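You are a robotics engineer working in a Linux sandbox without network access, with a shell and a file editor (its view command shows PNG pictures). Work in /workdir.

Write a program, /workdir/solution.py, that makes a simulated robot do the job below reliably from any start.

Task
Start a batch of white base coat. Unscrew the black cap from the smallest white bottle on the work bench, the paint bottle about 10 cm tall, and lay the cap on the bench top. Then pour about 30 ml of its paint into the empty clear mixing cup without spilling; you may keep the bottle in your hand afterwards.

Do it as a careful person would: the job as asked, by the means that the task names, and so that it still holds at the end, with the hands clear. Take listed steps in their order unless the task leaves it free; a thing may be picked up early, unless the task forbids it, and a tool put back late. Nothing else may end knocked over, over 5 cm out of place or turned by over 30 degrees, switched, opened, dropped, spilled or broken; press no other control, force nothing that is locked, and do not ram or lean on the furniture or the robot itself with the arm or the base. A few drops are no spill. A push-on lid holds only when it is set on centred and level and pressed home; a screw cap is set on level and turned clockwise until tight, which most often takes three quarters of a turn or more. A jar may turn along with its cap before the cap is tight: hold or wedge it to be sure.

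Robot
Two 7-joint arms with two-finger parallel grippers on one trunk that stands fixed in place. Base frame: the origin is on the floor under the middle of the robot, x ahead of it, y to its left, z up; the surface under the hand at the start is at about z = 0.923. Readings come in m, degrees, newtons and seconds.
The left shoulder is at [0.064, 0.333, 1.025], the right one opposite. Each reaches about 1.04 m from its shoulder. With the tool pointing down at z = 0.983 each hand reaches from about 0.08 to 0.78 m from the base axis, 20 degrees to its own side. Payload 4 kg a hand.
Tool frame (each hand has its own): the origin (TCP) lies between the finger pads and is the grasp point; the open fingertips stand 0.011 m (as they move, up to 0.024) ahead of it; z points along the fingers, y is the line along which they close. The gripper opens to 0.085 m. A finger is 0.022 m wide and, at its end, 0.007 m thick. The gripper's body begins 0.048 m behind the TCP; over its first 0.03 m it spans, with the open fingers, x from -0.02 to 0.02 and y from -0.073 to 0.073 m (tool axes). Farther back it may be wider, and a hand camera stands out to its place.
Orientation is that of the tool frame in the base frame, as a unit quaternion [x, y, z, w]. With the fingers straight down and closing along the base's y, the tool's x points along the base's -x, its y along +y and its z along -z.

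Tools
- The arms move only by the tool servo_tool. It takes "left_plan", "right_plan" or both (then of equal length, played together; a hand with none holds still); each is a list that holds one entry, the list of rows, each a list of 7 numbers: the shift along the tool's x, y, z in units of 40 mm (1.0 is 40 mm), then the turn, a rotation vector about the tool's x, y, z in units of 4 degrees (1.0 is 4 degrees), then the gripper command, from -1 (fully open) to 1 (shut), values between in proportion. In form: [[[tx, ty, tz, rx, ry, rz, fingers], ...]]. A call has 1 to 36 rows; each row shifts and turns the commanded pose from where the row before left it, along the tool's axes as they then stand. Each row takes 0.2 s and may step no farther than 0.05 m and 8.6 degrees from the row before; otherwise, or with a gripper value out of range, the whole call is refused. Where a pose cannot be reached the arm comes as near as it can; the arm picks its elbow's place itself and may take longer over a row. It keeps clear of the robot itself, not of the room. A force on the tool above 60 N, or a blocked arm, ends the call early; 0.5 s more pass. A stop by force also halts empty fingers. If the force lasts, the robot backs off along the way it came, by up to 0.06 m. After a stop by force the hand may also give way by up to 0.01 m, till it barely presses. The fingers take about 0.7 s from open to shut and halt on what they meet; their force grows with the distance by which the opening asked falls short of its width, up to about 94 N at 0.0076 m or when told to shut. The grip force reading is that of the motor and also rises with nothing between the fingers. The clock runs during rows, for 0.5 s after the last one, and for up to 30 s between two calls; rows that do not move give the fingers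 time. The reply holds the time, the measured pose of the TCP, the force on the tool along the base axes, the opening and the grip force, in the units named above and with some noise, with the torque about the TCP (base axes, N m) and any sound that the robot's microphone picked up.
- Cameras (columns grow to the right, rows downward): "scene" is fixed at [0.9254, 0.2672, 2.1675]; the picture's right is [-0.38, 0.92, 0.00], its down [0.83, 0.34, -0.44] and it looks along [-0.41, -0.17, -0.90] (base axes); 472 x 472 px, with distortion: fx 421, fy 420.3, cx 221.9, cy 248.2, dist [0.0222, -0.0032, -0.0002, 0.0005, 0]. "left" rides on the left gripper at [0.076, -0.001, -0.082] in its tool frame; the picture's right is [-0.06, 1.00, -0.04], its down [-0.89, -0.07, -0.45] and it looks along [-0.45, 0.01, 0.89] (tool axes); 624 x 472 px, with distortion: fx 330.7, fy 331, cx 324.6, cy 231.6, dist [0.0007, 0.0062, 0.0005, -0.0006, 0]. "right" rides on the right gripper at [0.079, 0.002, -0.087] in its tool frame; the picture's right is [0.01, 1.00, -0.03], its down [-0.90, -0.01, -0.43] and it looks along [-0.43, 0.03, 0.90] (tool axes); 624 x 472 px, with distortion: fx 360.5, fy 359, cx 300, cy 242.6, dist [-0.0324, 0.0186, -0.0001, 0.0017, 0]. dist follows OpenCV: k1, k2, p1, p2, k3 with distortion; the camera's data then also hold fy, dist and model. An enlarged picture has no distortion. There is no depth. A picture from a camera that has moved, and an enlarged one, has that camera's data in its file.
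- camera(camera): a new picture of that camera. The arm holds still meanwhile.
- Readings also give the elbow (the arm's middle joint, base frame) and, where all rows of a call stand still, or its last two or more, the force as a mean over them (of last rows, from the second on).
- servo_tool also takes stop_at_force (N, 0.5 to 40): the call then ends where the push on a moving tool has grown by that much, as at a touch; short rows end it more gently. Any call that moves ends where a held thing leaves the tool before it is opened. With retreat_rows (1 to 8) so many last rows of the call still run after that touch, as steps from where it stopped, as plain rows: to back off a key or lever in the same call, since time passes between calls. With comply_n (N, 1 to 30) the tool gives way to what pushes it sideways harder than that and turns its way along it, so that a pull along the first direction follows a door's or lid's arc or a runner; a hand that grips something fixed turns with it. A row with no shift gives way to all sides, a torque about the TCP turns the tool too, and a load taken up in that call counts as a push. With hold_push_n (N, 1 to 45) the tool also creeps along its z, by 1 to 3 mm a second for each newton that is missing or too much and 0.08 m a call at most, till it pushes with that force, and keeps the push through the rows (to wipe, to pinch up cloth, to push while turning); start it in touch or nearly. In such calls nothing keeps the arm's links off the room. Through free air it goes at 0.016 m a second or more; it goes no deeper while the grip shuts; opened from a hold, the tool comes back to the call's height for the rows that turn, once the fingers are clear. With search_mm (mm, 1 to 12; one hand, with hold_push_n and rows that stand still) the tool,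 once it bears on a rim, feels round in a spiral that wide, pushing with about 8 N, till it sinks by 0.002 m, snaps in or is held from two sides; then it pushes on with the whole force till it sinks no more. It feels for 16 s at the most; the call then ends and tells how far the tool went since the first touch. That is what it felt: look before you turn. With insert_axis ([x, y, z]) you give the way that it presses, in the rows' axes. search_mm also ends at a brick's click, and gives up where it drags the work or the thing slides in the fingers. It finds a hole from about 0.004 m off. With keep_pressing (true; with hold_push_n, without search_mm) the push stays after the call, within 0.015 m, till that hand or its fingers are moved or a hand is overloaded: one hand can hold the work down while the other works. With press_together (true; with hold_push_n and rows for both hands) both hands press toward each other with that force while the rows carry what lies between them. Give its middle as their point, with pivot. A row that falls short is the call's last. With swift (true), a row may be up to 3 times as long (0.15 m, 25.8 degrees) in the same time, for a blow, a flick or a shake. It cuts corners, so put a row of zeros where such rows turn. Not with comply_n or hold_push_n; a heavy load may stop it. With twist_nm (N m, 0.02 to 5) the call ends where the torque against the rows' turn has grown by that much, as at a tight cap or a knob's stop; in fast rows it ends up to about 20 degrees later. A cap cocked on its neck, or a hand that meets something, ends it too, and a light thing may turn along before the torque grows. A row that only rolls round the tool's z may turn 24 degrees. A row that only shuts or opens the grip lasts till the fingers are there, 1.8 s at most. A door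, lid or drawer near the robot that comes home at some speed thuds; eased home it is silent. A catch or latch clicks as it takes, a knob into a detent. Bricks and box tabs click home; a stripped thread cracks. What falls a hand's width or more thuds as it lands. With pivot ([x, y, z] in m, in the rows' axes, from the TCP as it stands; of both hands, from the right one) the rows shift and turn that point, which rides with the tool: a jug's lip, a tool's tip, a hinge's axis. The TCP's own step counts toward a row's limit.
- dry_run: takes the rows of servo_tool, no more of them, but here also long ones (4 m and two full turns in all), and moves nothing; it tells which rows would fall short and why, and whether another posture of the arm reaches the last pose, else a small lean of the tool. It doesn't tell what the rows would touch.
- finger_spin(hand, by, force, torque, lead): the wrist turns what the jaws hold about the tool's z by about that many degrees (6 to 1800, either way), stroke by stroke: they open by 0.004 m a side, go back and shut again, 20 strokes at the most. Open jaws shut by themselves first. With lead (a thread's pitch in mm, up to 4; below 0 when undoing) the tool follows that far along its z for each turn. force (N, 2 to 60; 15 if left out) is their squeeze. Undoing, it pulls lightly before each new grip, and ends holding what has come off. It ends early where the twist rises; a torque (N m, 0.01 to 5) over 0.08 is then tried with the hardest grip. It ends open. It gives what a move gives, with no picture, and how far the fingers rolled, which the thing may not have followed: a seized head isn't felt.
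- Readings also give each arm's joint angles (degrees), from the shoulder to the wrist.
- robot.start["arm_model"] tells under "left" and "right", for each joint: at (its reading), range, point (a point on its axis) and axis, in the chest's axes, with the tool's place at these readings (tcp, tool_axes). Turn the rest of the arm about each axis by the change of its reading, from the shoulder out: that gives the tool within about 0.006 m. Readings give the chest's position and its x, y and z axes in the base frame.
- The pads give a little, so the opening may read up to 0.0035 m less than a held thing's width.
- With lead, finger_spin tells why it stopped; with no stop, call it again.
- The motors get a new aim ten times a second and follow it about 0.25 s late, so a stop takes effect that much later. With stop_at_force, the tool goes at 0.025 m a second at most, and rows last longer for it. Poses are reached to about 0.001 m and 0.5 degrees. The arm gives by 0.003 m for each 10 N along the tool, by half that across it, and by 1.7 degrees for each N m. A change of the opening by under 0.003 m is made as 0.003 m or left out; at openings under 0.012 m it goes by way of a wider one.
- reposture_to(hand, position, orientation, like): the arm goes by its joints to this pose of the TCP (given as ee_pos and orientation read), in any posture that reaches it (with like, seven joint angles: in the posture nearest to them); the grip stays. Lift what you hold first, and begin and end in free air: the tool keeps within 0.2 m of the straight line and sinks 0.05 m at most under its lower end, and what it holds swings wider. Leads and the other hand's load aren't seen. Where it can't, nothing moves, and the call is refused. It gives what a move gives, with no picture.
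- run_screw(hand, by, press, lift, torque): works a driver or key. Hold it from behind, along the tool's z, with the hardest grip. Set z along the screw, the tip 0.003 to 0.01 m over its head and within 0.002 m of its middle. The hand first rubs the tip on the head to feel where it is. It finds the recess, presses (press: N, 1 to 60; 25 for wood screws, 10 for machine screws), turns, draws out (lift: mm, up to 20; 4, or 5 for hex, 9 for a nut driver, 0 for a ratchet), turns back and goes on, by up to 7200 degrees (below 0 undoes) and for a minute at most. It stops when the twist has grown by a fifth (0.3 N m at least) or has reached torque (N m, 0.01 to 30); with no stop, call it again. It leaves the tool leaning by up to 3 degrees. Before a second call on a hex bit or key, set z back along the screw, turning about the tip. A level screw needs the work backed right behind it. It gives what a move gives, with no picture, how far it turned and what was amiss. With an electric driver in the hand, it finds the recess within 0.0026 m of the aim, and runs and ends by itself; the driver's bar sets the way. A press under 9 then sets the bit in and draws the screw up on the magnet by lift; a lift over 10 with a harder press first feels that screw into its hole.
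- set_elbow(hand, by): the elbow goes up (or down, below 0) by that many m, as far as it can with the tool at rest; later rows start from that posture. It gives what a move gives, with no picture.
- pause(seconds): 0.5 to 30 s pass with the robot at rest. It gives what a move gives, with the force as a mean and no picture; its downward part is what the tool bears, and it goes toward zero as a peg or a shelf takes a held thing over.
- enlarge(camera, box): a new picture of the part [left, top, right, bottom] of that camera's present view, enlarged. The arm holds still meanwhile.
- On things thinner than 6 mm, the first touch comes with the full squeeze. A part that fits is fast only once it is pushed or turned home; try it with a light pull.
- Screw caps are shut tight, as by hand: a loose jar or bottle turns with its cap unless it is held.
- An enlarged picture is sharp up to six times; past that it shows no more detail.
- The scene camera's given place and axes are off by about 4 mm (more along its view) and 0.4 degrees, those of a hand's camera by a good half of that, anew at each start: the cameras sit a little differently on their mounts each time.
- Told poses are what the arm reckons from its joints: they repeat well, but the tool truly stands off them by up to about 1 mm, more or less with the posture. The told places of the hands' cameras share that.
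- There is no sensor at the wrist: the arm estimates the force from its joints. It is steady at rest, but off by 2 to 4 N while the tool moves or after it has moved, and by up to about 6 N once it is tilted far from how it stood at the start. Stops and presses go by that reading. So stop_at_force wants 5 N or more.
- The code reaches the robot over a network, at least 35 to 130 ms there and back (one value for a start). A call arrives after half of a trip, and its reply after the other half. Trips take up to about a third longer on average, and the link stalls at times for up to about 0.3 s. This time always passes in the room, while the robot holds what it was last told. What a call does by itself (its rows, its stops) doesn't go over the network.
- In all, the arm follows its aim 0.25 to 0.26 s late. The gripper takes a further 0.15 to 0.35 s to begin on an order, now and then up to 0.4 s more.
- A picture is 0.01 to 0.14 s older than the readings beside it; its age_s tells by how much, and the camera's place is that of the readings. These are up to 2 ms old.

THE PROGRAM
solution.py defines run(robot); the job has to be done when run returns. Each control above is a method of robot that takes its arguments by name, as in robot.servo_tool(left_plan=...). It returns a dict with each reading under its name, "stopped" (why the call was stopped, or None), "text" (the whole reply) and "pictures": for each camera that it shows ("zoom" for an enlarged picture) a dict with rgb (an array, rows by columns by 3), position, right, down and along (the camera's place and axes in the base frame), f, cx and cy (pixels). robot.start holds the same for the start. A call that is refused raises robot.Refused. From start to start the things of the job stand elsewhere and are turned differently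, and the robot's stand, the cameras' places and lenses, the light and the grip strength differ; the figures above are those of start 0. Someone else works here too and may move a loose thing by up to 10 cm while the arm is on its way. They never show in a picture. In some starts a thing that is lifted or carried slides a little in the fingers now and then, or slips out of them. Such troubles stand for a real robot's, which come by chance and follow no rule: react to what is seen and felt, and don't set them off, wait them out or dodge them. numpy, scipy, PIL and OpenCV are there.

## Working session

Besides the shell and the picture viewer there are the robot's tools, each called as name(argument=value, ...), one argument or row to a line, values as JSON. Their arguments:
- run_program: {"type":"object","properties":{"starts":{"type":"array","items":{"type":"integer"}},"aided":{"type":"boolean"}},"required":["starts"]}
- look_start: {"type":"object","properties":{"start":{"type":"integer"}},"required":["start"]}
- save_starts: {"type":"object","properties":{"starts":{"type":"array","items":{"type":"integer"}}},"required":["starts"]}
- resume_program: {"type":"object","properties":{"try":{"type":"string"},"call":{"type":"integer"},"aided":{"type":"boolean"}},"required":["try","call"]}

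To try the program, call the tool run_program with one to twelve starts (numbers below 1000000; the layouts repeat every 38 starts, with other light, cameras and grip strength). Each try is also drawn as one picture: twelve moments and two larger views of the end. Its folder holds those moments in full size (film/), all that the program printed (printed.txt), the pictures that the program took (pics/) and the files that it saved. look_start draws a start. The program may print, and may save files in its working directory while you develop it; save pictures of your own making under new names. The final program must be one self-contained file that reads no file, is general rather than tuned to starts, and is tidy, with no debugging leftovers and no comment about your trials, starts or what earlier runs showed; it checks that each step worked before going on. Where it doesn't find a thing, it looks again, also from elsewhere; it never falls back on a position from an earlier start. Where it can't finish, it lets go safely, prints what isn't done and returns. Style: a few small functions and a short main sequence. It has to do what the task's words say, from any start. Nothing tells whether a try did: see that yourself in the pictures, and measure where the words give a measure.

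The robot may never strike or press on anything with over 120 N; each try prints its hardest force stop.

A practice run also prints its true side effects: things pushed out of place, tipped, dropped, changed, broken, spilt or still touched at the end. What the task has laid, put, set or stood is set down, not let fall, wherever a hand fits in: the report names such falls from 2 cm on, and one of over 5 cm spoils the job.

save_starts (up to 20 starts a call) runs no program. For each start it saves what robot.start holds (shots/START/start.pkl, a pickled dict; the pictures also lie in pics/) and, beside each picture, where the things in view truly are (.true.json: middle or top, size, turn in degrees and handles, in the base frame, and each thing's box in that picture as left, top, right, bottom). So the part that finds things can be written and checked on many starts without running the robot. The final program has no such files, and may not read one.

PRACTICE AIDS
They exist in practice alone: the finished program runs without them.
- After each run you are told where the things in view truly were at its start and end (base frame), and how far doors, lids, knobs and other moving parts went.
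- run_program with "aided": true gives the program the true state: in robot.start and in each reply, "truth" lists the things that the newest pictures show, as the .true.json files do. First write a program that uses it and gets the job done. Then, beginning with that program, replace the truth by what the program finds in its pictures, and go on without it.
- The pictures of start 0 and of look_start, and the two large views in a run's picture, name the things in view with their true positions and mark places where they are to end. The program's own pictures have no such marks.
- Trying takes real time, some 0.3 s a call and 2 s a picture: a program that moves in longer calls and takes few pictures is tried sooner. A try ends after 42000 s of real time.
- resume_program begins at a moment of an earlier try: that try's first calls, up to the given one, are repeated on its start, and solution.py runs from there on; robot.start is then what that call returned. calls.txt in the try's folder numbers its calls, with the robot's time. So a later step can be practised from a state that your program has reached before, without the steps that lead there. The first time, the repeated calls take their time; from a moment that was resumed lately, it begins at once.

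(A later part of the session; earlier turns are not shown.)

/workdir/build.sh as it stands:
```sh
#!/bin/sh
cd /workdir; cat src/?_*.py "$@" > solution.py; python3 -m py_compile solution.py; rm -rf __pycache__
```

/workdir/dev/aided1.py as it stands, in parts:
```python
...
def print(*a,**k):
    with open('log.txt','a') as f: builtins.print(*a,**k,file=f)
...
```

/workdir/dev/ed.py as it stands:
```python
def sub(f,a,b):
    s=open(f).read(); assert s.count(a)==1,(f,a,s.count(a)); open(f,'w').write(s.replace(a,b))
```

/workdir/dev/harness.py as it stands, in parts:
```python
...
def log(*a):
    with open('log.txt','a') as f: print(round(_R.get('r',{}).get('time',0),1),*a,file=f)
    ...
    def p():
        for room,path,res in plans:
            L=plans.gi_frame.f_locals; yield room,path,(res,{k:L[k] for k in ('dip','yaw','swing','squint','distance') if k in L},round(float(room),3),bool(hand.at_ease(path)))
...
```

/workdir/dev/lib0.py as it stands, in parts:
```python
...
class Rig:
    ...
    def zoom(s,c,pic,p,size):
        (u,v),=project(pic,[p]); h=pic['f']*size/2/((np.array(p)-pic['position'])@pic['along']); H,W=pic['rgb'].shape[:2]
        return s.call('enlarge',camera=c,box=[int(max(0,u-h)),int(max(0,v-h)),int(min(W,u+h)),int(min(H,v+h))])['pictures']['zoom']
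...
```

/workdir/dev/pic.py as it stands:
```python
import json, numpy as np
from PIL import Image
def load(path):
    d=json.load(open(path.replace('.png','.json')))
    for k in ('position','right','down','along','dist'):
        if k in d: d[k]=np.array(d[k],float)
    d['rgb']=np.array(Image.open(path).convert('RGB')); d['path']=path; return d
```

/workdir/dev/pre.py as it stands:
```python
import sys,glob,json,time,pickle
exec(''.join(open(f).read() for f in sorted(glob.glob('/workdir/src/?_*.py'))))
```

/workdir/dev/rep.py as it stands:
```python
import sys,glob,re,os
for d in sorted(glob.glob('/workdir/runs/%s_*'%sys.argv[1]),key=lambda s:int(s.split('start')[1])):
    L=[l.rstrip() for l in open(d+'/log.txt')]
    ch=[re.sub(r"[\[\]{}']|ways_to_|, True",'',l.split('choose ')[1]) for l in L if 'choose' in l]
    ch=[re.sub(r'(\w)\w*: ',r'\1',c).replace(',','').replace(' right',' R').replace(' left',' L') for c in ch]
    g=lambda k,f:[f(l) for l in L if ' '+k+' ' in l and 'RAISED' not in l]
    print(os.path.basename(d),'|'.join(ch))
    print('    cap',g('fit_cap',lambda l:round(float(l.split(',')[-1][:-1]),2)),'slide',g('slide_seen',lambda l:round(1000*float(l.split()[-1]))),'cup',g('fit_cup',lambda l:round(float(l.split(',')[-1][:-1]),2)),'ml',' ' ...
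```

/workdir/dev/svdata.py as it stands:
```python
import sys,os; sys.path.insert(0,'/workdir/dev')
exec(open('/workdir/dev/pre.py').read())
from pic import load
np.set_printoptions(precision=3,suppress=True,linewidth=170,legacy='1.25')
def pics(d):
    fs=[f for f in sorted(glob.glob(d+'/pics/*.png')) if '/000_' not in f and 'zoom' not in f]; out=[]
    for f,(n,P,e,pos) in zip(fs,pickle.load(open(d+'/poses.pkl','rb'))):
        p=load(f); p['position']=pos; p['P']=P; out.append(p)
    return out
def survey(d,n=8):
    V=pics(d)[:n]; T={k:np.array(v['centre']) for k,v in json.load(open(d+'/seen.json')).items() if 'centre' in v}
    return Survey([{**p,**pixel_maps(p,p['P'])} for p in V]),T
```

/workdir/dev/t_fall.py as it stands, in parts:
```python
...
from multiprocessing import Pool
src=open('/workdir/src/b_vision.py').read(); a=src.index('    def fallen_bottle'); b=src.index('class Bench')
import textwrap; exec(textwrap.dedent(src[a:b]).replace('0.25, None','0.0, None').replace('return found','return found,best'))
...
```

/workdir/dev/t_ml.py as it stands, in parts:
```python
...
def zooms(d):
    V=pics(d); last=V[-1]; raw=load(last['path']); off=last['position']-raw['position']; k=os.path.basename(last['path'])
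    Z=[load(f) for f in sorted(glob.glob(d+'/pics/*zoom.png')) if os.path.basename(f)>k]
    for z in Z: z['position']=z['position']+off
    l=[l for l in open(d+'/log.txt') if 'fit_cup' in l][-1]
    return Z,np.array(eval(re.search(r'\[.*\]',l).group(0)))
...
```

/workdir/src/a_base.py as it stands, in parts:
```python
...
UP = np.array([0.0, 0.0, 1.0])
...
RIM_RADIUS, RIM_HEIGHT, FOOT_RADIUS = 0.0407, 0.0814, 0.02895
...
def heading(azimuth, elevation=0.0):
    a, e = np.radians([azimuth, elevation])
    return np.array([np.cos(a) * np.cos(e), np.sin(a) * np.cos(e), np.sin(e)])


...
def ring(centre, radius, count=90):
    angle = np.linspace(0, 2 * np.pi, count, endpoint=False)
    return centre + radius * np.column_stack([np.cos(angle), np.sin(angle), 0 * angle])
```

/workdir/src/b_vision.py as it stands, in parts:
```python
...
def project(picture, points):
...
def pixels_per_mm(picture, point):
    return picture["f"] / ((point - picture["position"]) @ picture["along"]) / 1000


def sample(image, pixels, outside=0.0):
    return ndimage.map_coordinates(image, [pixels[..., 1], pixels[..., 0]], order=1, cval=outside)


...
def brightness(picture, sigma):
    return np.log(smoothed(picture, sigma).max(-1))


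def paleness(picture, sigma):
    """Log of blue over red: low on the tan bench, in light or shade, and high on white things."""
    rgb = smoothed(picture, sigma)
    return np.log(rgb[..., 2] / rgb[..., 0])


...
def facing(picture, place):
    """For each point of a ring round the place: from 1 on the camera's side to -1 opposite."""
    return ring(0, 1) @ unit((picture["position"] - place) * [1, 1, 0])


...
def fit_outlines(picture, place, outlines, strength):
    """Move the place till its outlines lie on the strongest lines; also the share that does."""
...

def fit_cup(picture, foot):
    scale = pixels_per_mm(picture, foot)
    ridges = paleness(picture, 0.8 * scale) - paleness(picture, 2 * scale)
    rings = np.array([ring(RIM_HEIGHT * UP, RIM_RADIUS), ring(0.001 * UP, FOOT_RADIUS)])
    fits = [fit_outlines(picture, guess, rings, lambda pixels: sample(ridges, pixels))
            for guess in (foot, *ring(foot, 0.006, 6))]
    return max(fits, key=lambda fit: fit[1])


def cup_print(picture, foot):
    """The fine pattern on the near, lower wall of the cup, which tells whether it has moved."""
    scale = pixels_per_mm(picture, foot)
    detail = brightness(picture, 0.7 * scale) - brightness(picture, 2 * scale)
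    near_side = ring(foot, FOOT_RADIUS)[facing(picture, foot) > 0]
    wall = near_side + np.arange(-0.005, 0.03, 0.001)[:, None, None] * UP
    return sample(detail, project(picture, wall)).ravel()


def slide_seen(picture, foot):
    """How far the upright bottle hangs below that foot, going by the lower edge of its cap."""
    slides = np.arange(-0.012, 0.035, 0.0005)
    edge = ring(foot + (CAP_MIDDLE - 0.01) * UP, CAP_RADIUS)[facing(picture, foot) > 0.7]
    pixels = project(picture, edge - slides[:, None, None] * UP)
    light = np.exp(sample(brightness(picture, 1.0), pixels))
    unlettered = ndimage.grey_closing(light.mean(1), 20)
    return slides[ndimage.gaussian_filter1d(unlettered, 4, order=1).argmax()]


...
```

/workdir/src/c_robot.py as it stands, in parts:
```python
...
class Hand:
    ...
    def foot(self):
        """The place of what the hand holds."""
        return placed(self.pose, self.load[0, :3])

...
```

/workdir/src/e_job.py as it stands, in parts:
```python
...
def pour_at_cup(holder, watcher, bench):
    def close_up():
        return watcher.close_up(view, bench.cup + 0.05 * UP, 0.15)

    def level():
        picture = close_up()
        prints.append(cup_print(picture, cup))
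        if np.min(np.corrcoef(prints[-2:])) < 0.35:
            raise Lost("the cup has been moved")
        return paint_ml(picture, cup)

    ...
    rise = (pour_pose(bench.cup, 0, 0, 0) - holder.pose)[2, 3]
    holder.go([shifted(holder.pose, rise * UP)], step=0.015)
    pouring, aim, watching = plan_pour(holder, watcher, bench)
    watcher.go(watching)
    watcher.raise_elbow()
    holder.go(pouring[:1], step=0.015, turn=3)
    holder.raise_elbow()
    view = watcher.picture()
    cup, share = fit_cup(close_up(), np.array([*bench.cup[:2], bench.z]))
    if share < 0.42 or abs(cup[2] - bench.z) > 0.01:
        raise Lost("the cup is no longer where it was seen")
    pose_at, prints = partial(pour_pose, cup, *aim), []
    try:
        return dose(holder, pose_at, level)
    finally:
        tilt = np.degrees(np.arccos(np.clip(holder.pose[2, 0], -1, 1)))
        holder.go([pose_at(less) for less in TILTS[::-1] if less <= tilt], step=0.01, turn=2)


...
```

```bash
cd /workdir && python3 dev/rep.py 028 | grep -v take | cut -c1-170; cd dev; cat > t_stay2.py <<'EOF'
from t_ml import *
d='/workdir/runs/028_start1039'
V=pics(d); L=[l for l in open(d+'/log.txt') if 'fit_cup' in l]; foot=np.array(eval(re.search(r'\[.*\]',L[0]).group(0)))
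Z=[load(f) for f in sorted(glob.glob(d+'/pics/*zoom.png'))]
v=[v for v in V if os.path.basename(v['path'])<os.path.basename(Z[0]['path'])][-1]; off=v['position']-load(v['path'])['position']
nxt=[os.path.basename(w['path']) for w in V if w['path']>v['path']][0]
Z=[z for z in Z if os.path.basename(z['path'])<nxt]
for z in Z: z['position']=z['position']+off
P=[cup_print(z,foot) for z in Z]
print([round(np.corrcoef(a,b)[0,1],2) for a,b in zip(P,P[1:])])
out=[]
for z in Z[-3:]:
    c=project(z,foot+0.015*UP); r=int(45*pixels_per_mm(z,foot))
    out.append(cv2.resize(z['rgb'][int(c[1])-r:int(c[1])+r,int(c[0])-r:int(c[0])+r,::-1],(360,360),interpolation=cv2.INTER_CUBIC))
cv2.imwrite('z3.png',np.hstack(out))
EOF
python3 t_stay2.py; cat t_stay.py | cut -c1-200
```

```text
    cap [0.99, 1.0, 0.97] slide [1, -1] cup [0.95] ml 0 0 0 0 0 0 6 10 16 21 21 25 27 28 29 29 
    cap [1.0, 1.0, 1.0] slide [2, -1] cup [0.88] ml 0 0 0 0 0 0 0 0 9 13 19 23 26 27 27 28 28 29 29 30 
    cap [1.0, 0.97, 0.98] slide [3, -2] cup [0.86] ml 0 0 0 0 1 1 1 3 10 13 20 24 27 27 27 28 28 29 29 29 
    cap [1.0, 1.0, 0.98] slide [5, -2] cup [0.96] ml 0 0 0 0 0 0 0 3 9 16 19 18 23 26 27 28 29 29 30 
    cap [1.0, 0.97, 0.99] slide [2, -2] cup [0.82] ml 0 0 0 0 0 0 5 11 14 21 24 26 27 28 28 29 30 
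    cap [1.0, 0.96, 0.98] slide [3, -2] cup [0.96] ml 0 0 0 0 0 0 0 0 3 12 19 22 22 25 26 28 28 28 29 29 
    cap [1.0, 1.0, 1.0] slide [2, -2] cup [0.91, 0.48] ml 0 0 0 0 0 0 0 0 12 12 12 12 12 12 12 12 9 12 16 21 19 24 27 28 28 29 29 30 
    cap [0.99, 1.0, 1.0] slide [5, -3] cup [0.84] ml 0 0 0 0 0 0 0 1 7 13 19 23 26 27 28 28 29 30 
    cap [1.0, 0.94, 0.98] slide [2, -2] cup [0.86] ml 0 0 0 0 0 0 1 9 12 19 23 29 30 
    cap [0.97, 1.0, 1.0] slide [2, -2] cup [0.98] ml 0 0 0 0 0 0 6 12 16 21 19 25 30 31 
    cap [0.99, 1.0, 1.0] slide [1, -2] cup [0.91] ml 0 0 0 0 0 0 0 1 10 13 21 25 27 28 28 29 29 30 
    cap [0.99, 0.97, 0.96] slide [2, -2] cup [0.87] ml 0 0 0 0 0 0 0 0 7 12 17 22 21 26 27 28 29 29 
[0.99, 0.88, 1.0, 1.0, 1.0, 0.93, 0.79, 0.62, 0.3]
exec(open('dev/pre.py').read())
sys.path.insert(0,'dev')
from pic import load
def cup_pattern(picture, foot):
    scale = pixels_per_mm(picture, foot)
    detail = brightness(picture, 0.7 * scale) - brightness(picture, 2 * scale)
    wall = [ring(foot + h * UP, FOOT_RADIUS)[facing(picture, foot) > 0] for h in np.arange(-0.005, 0.03, 0.001)]
    return sample(detail, project(picture, np.vstack(wall)))
def foot_step(picture, foot):
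    pale = paleness(picture, 0.5 * pixels_per_mm(picture, foot))
    edge, around = (sample(pale, project(picture, ring(foot + 0.001*UP, r))) for r in (FOOT_RADIUS, FOOT_RADIUS + 0.006))
    return np.median((edge-around)[facing(picture, foot) > 0.3])
for d in sorted(glob.glob('runs/00[67]*'))+['runs/011_start2']:
    fs=sorted(glob.glob(d+'/pics/*zoom.png'))
    if len(fs)<5: continue
    fs=fs[:9] if '011' in d else fs[1:]
    n=int(d.split('start')[1])
    T=[t for g in glob.glob(f'shots/{n}/pics/*.true.json') for t in (lambda j: j if isinstance(j,list) else j['things'])(json.load(open(g))) if t['name']=='mixing cup']
    if not T: print(d,'no truth'); continue
    foot=np.array(T[0]['centre'])-0.041*UP
    P=[load(f) for f in fs]; foot,sh=fit_cup(P[0],foot)
    ref=cup_pattern(P[0],foot)
    c=[np.corrcoef(cup_pattern(q,foot),cup_pattern(p,foot))[0,1] for p,q in zip(P,P[1:])]
    m=[np.corrcoef(ref,cup_pattern(p,foot+r*heading(a)))[0,1] for p in (P[1],P[-1]) for a in range(0,360,45) for r in (0.008,0.02,0.05)]
    s=[foot_step(p,foot) for p in P]
    ms=[foot_step(p,foot+r*heading(a)) for p in (P[1],P[-1]) for a in range(0,360,45) for r in (0.008,0.02,0.05)]
    print(d,'corr min %.2f moved max %.2f | step first %.3f min %.3f moved max %.3f'%(min(c),np.nanmax(m),s[0],min(s),max(ms)))
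```

View /workdir/dev/z3.png

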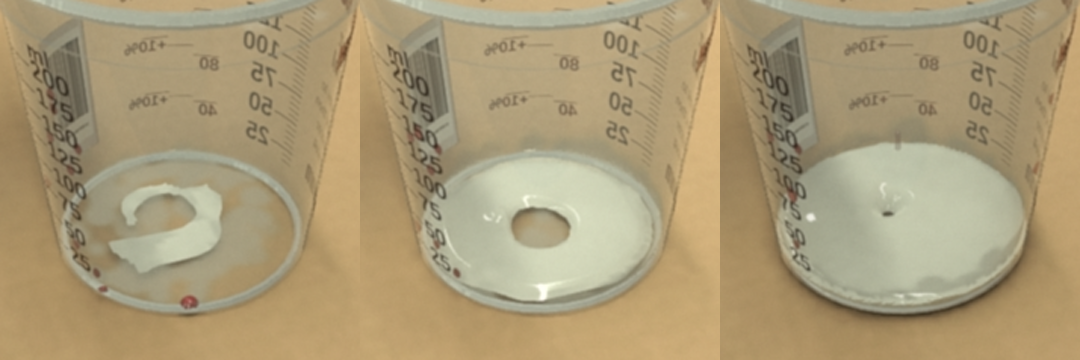

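```bash
cd /workdir/dev; grep fit_cup ../runs/028_start1039/log.txt; cat > t_stay3.py <<'EOF'
from t_ml import *
from multiprocessing import Pool
def maps(p,foot):
    s=pixels_per_mm(p,foot)
    return brightness(p,0.7*s)-brightness(p,2*s), paleness(p,0.8*s)-paleness(p,2*s)
def prints(p,M,foot):
    near=facing(p,foot)>0
    wall=ring(foot,FOOT_RADIUS)[near]+np.arange(-0.005,0.03,0.001)[:,None,None]*UP
    rim=ring(foot+RIM_HEIGHT*UP,RIM_RADIUS)[near]+np.arange(-0.005,0.0051,0.001)[:,None,None]*UP
    rim2=np.array([ring(foot+RIM_HEIGHT*UP,RIM_RADIUS+o) for o in np.arange(-0.005,0.0051,0.001)])
    return [sample(m,project(p,P)).ravel() for m,P in ((M[0],wall),(M[1],rim),(M[1],rim2))]
def one(d):
    try: Z,foot=zooms(d)
    except Exception: return None
    if len(Z)<8: return None
    M=[maps(z,foot) for z in Z]; P=[prints(z,m,foot) for z,m in zip(Z,M)]
    c=np.min([[np.corrcoef(a,b)[0,1] for a,b in zip(A,B)] for A,B in zip(P,P[1:])],0)
    c0=np.min([[np.corrcoef(a,b)[0,1] for a,b in zip(P[0],B)] for B in P[1:]],0)
    mv=np.nanmax([[np.corrcoef(a,b)[0,1] for a,b in zip(P[k-1],prints(Z[k],M[k],foot+r*heading(az)))] for k in (2,len(Z)-1) for az in range(0,360,30) for r in (0.01,0.02,0.05)],0)
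    return [*c,*c0,*mv,fit_cup(Z[-1],foot+[0.003,0.002,0.002])[1]]
D=[d for n in ('013','017','018','019','022','025','026','027','028') for d in sorted(glob.glob('/workdir/runs/%s_*'%n))]
with Pool(4) as p: R=np.array(list(filter(None,p.map(one,D))))
print(len(R)); print('consecutive',np.sort(R[:,:3],0)[:4].T); print('vs first',np.sort(R[:,3:6],0)[:4].T); print('moved',np.sort(R[:,6:9],0)[-4:].T); print('filled share',np.sort(R[:,9]))
EOF
python3 t_stay3.py 2>&1 | tail -20
```

```text
169.7 fit_cup (array([0.7169, 0.0886, 0.9088]), 0.9111111111111111)
260.6 fit_cup (array([0.7171, 0.0889, 0.9084]), 0.48333333333333334)
52
consecutive [[0.378 0.395 0.448 0.463]
 [0.946 0.975 0.978 0.979]
 [0.898 0.97  0.972 0.973]]
vs first [[0.18  0.375 0.413 0.466]
 [0.955 0.959 0.972 0.973]
 [0.87  0.949 0.951 0.97 ]]
moved [[0.32  0.322 0.345 0.422]
 [0.363 0.364 0.393 0.469]
 [0.117 0.12  0.131 0.137]]
filled share [0.456 0.489 0.5   0.5   0.5   0.506 0.506 0.506 0.511 0.511 0.528 0.528 0.528 0.528 0.533 0.539 0.539 0.55  0.55  0.55  0.556 0.556 0.561 0.567 0.567 0.567 0.572 0.572
 0.572 0.589 0.594 0.6   0.6   0.606 0.611 0.617 0.622 0.622 0.628 0.628 0.644 0.644 0.656 0.656 0.656 0.656 0.661 0.661 0.672 0.683 0.689 0.694]
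```

```bash
cd /workdir && python3 - <<'EOF'
exec(open('dev/ed.py').read())
f='src/b_vision.py'; s=open(f).read()
if 'def cup_print' in s:
    a=s.index('def fit_cup'); b=s.index('def slide_seen')
    s=s[:a]+'''def pale_ridges(picture, foot):
    scale = pixels_per_mm(picture, foot)
    return paleness(picture, 0.8 * scale) - paleness(picture, 2 * scale)


def fit_cup(picture, foot):
    strength = partial(sample, pale_ridges(picture, foot))
    rings = np.array([ring(RIM_HEIGHT * UP, RIM_RADIUS), ring(0.001 * UP, FOOT_RADIUS)])
    fits = [fit_outlines(picture, guess, rings, strength)
            for guess in (foot, *ring(foot, 0.006, 6))]
    return max(fits, key=lambda fit: fit[1])


def rim_pattern(picture, foot):
    """How the picture looks on and beside the cup's rim, which tells whether the cup has moved."""
    radii = RIM_RADIUS + np.linspace(-0.005, 0.005, 11)
    band = np.vstack([ring(foot + RIM_HEIGHT * UP, radius) for radius in radii])
    return sample(pale_ridges(picture, foot), project(picture, band))


'''+s[b:]
    open(f,'w').write(s)
    f='src/e_job.py'
    sub(f,'''        prints.append(cup_print(picture, cup))
        if np.min(np.corrcoef(prints[-2:])) < 0.35:''','''        patterns.append(rim_pattern(picture, cup))
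        if np.corrcoef(patterns[-2:])[0, 1] < 0.5:''')
    sub(f,'''    cup, share = fit_cup(close_up(), np.array([*bench.cup[:2], bench.z]))''','''    before = close_up()
    cup, share = fit_cup(before, np.array([*bench.cup[:2], bench.z]))''')
    sub(f,'''    pose_at, prints = partial(pour_pose, cup, *aim), []''','''    pose_at, patterns = partial(pour_pose, cup, *aim), [rim_pattern(before, cup)]''')
EOF
./build.sh; sed -n '/^def dose/,/^def find_cup/p' src/e_job.py; cd dev; cat > t_nocup.py <<'EOF'
from t_ml import *
from multiprocessing import Pool
def one(d):
    try: Z,foot=zooms(d)
    except Exception: return None
    if len(Z)<8: return None
    out=[]
    for z in (Z[0],Z[-1]):
        for az in (0,90,180,270):
            for r in (0.02,0.05,0.09):
                g=foot+r*heading(az+17); c,s=fit_cup(z,g)
                if np.linalg.norm(c-foot)>0.006 and abs(c[2]-foot[2])<0.01: out.append((round(s,2),round(1000*np.linalg.norm(c-foot)),d[14:]))
    return out
D=[d for n in ('027','028') for d in sorted(glob.glob('/workdir/runs/%s_*'%n))]
with Pool(4) as p: R=sorted(sum(filter(None,p.map(one,D)),[]),reverse=True)
print(len(R),R[:10])
EOF
timeout 500 python3 t_nocup.py 2>&1 | tail -3
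```

```text
def dose(holder, pose_at, level):
    """Tilt by degrees till the level is right. Ripples hide the level, so the last steps rest."""
    tilt, ml = DRY_TILT, level()
    holder.go([pose_at(less) for less in TILTS if less <= tilt], step=0.01, turn=2)
    while ml < WANTED_ML - 1:
        tilt += min(2.0, (WANTED_ML - ml) / ML_PER_DEGREE)
        if tilt > TILTS[-1]:
            raise Failed(f"only {ml:.0f} ml are seen in the cup")
        holder.go([pose_at(tilt)], step=0.01, turn=2)
        holder.call("pause", seconds=1.5)
        ml = max(ml, level())
        if ml > WANTED_ML - 15:
            holder.go([pose_at(tilt - 8)], step=0.01, turn=2)
            holder.call("pause", seconds=3)
            ml = level()
    return ml


def pour_at_cup(holder, watcher, bench):
    def close_up():
        return watcher.close_up(view, bench.cup + 0.05 * UP, 0.15)

    def level():
        picture = close_up()
        patterns.append(rim_pattern(picture, cup))
        if np.corrcoef(patterns[-2:])[0, 1] < 0.5:
            raise Lost("the cup has been moved")
        return paint_ml(picture, cup)

    watcher.travel(standby(watcher, bench), bench.obstacles + holder.cylinders)
    rise = (pour_pose(bench.cup, 0, 0, 0) - holder.pose)[2, 3]
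    holder.go([shifted(holder.pose, rise * UP)], step=0.015)
    pouring, aim, watching = plan_pour(holder, watcher, bench)
    watcher.go(watching)
    watcher.raise_elbow()
    holder.go(pouring[:1], step=0.015, turn=3)
    holder.raise_elbow()
    view = watcher.picture()
    before = close_up()
    cup, share = fit_cup(before, np.array([*bench.cup[:2], bench.z]))
    if share < 0.42 or abs(cup[2] - bench.z) > 0.01:
        raise Lost("the cup is no longer where it was seen")
    pose_at, patterns = partial(pour_pose, cup, *aim), [rim_pattern(before, cup)]
    try:
        return dose(holder, pose_at, level)
    finally:
        tilt = np.degrees(np.arccos(np.clip(holder.pose[2, 0], -1, 1)))
        holder.go([pose_at(less) for less in TILTS[::-1] if less <= tilt], step=0.01, turn=2)


def find_cup(watcher, holder, bench):
148 [(0.34, 50, '028_start1047'), (0.34, 46, '028_start1027'), (0.32, 93, '027_start25'), (0.32, 49, '028_start1047'), (0.32, 42, '027_start21'), (0.32, 23, '028_start1033'), (0.32, 23, '028_start1033'), (0.31, 39, '027_start25'), (0.31, 34, '028_start1029'), (0.31, 32, '027_start24')]
```

```bash
cd /workdir && sed -i 's/if share < 0.42 or abs(cup/if share < 0.4 or abs(cup/' src/e_job.py && ./build.sh && wc -l solution.py && awk 'length>100' solution.py | wc -l; grep -n "open(\|pickle\|truth\|harness\|print(\|cup_print\|share < 0.4" solution.py; python3 -m pyflakes solution.py 2>&1 | head; python3 - <<'EOF'
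import ast,re
s=open('/workdir/solution.py').read(); t=ast.parse(s)
names=[n.name for n in ast.walk(t) if isinstance(n,(ast.FunctionDef,ast.ClassDef))]+[n.id for b in t.body if isinstance(b,ast.Assign) for n in ast.walk(b.targets[0]) if isinstance(n,ast.Name)]
print('unused:',[n for n in names if len(re.findall(r'\b'+n+r'\b',s))<2])
EOF
grep -n "#" solution.py | grep -v "# -----"; tail -20 solution.py; md5sum solution.py; ls runs | tail -2
```

```text
1038 solution.py
0
905:            print(f"Starting over: {trouble}.")
948:            print(f"Looking again: {trouble}.")
992:    if share < 0.4 or abs(cup[2] - bench.z) > 0.01:
1017:            print(f"Looking again: {trouble}.")
1034:        print(f"Done: the cap lies on the bench and the cup holds {ml:.0f} ml.")
1036:        print(f"Not done: {', '.join(to_do)}; {trouble}.")
python3.13: No module named pyflakes
unused: ['run']
19:OPEN, AJAR, BODY_SQUEEZE = 0.085, 0.048, 0.027  # openings of the fingers
20:CAMERA_PLACE = np.array([0.078, 0.0, -0.084])  # in the tool frame
29:SIDE_GRIP, TOP_GRIP = 0.025, 0.063  # heights of a TCP over the bottle's foot
30:PASSING_AZIMUTH = -45  # keeps the upper hand clear of the lower one's camera
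31:LEAN = (0, -15, 0)  # of the bottle while it is uncapped; keeps the upper wrist off its stop
33:DRY_TILT = 68  # nothing runs out of the bottle yet
39:LOOKOUTS = np.array([  # x, y, z, azimuth and dip of the left hand; mirrored for the right
    return pour_at_cup(holder, watcher, bench)


def run(robot):
    readings = dict(robot.start)
    hands = [Hand(robot, name, readings) for name in ("left", "right")]
    bench = Bench()
    to_do = ["unscrew the cap", "lay the cap on the bench", "pour the paint"]
    try:
        open_bottle(hands, bench)
        capper, holder = hands
        to_do.pop(0)
        bench.add_cap(lay_cap(capper, holder, bench))
        to_do.pop(0)
        ml = pour(holder, capper, bench)
        print(f"Done: the cap lies on the bench and the cup holds {ml:.0f} ml.")
    except Failed as trouble:
        print(f"Not done: {', '.join(to_do)}; {trouble}.")
        with suppress(Failed):
            put_away(*hands, bench)
fcf5715696abda7e38d8dcbcf2048fae  solution.py
028_start1047
028_start1050
```

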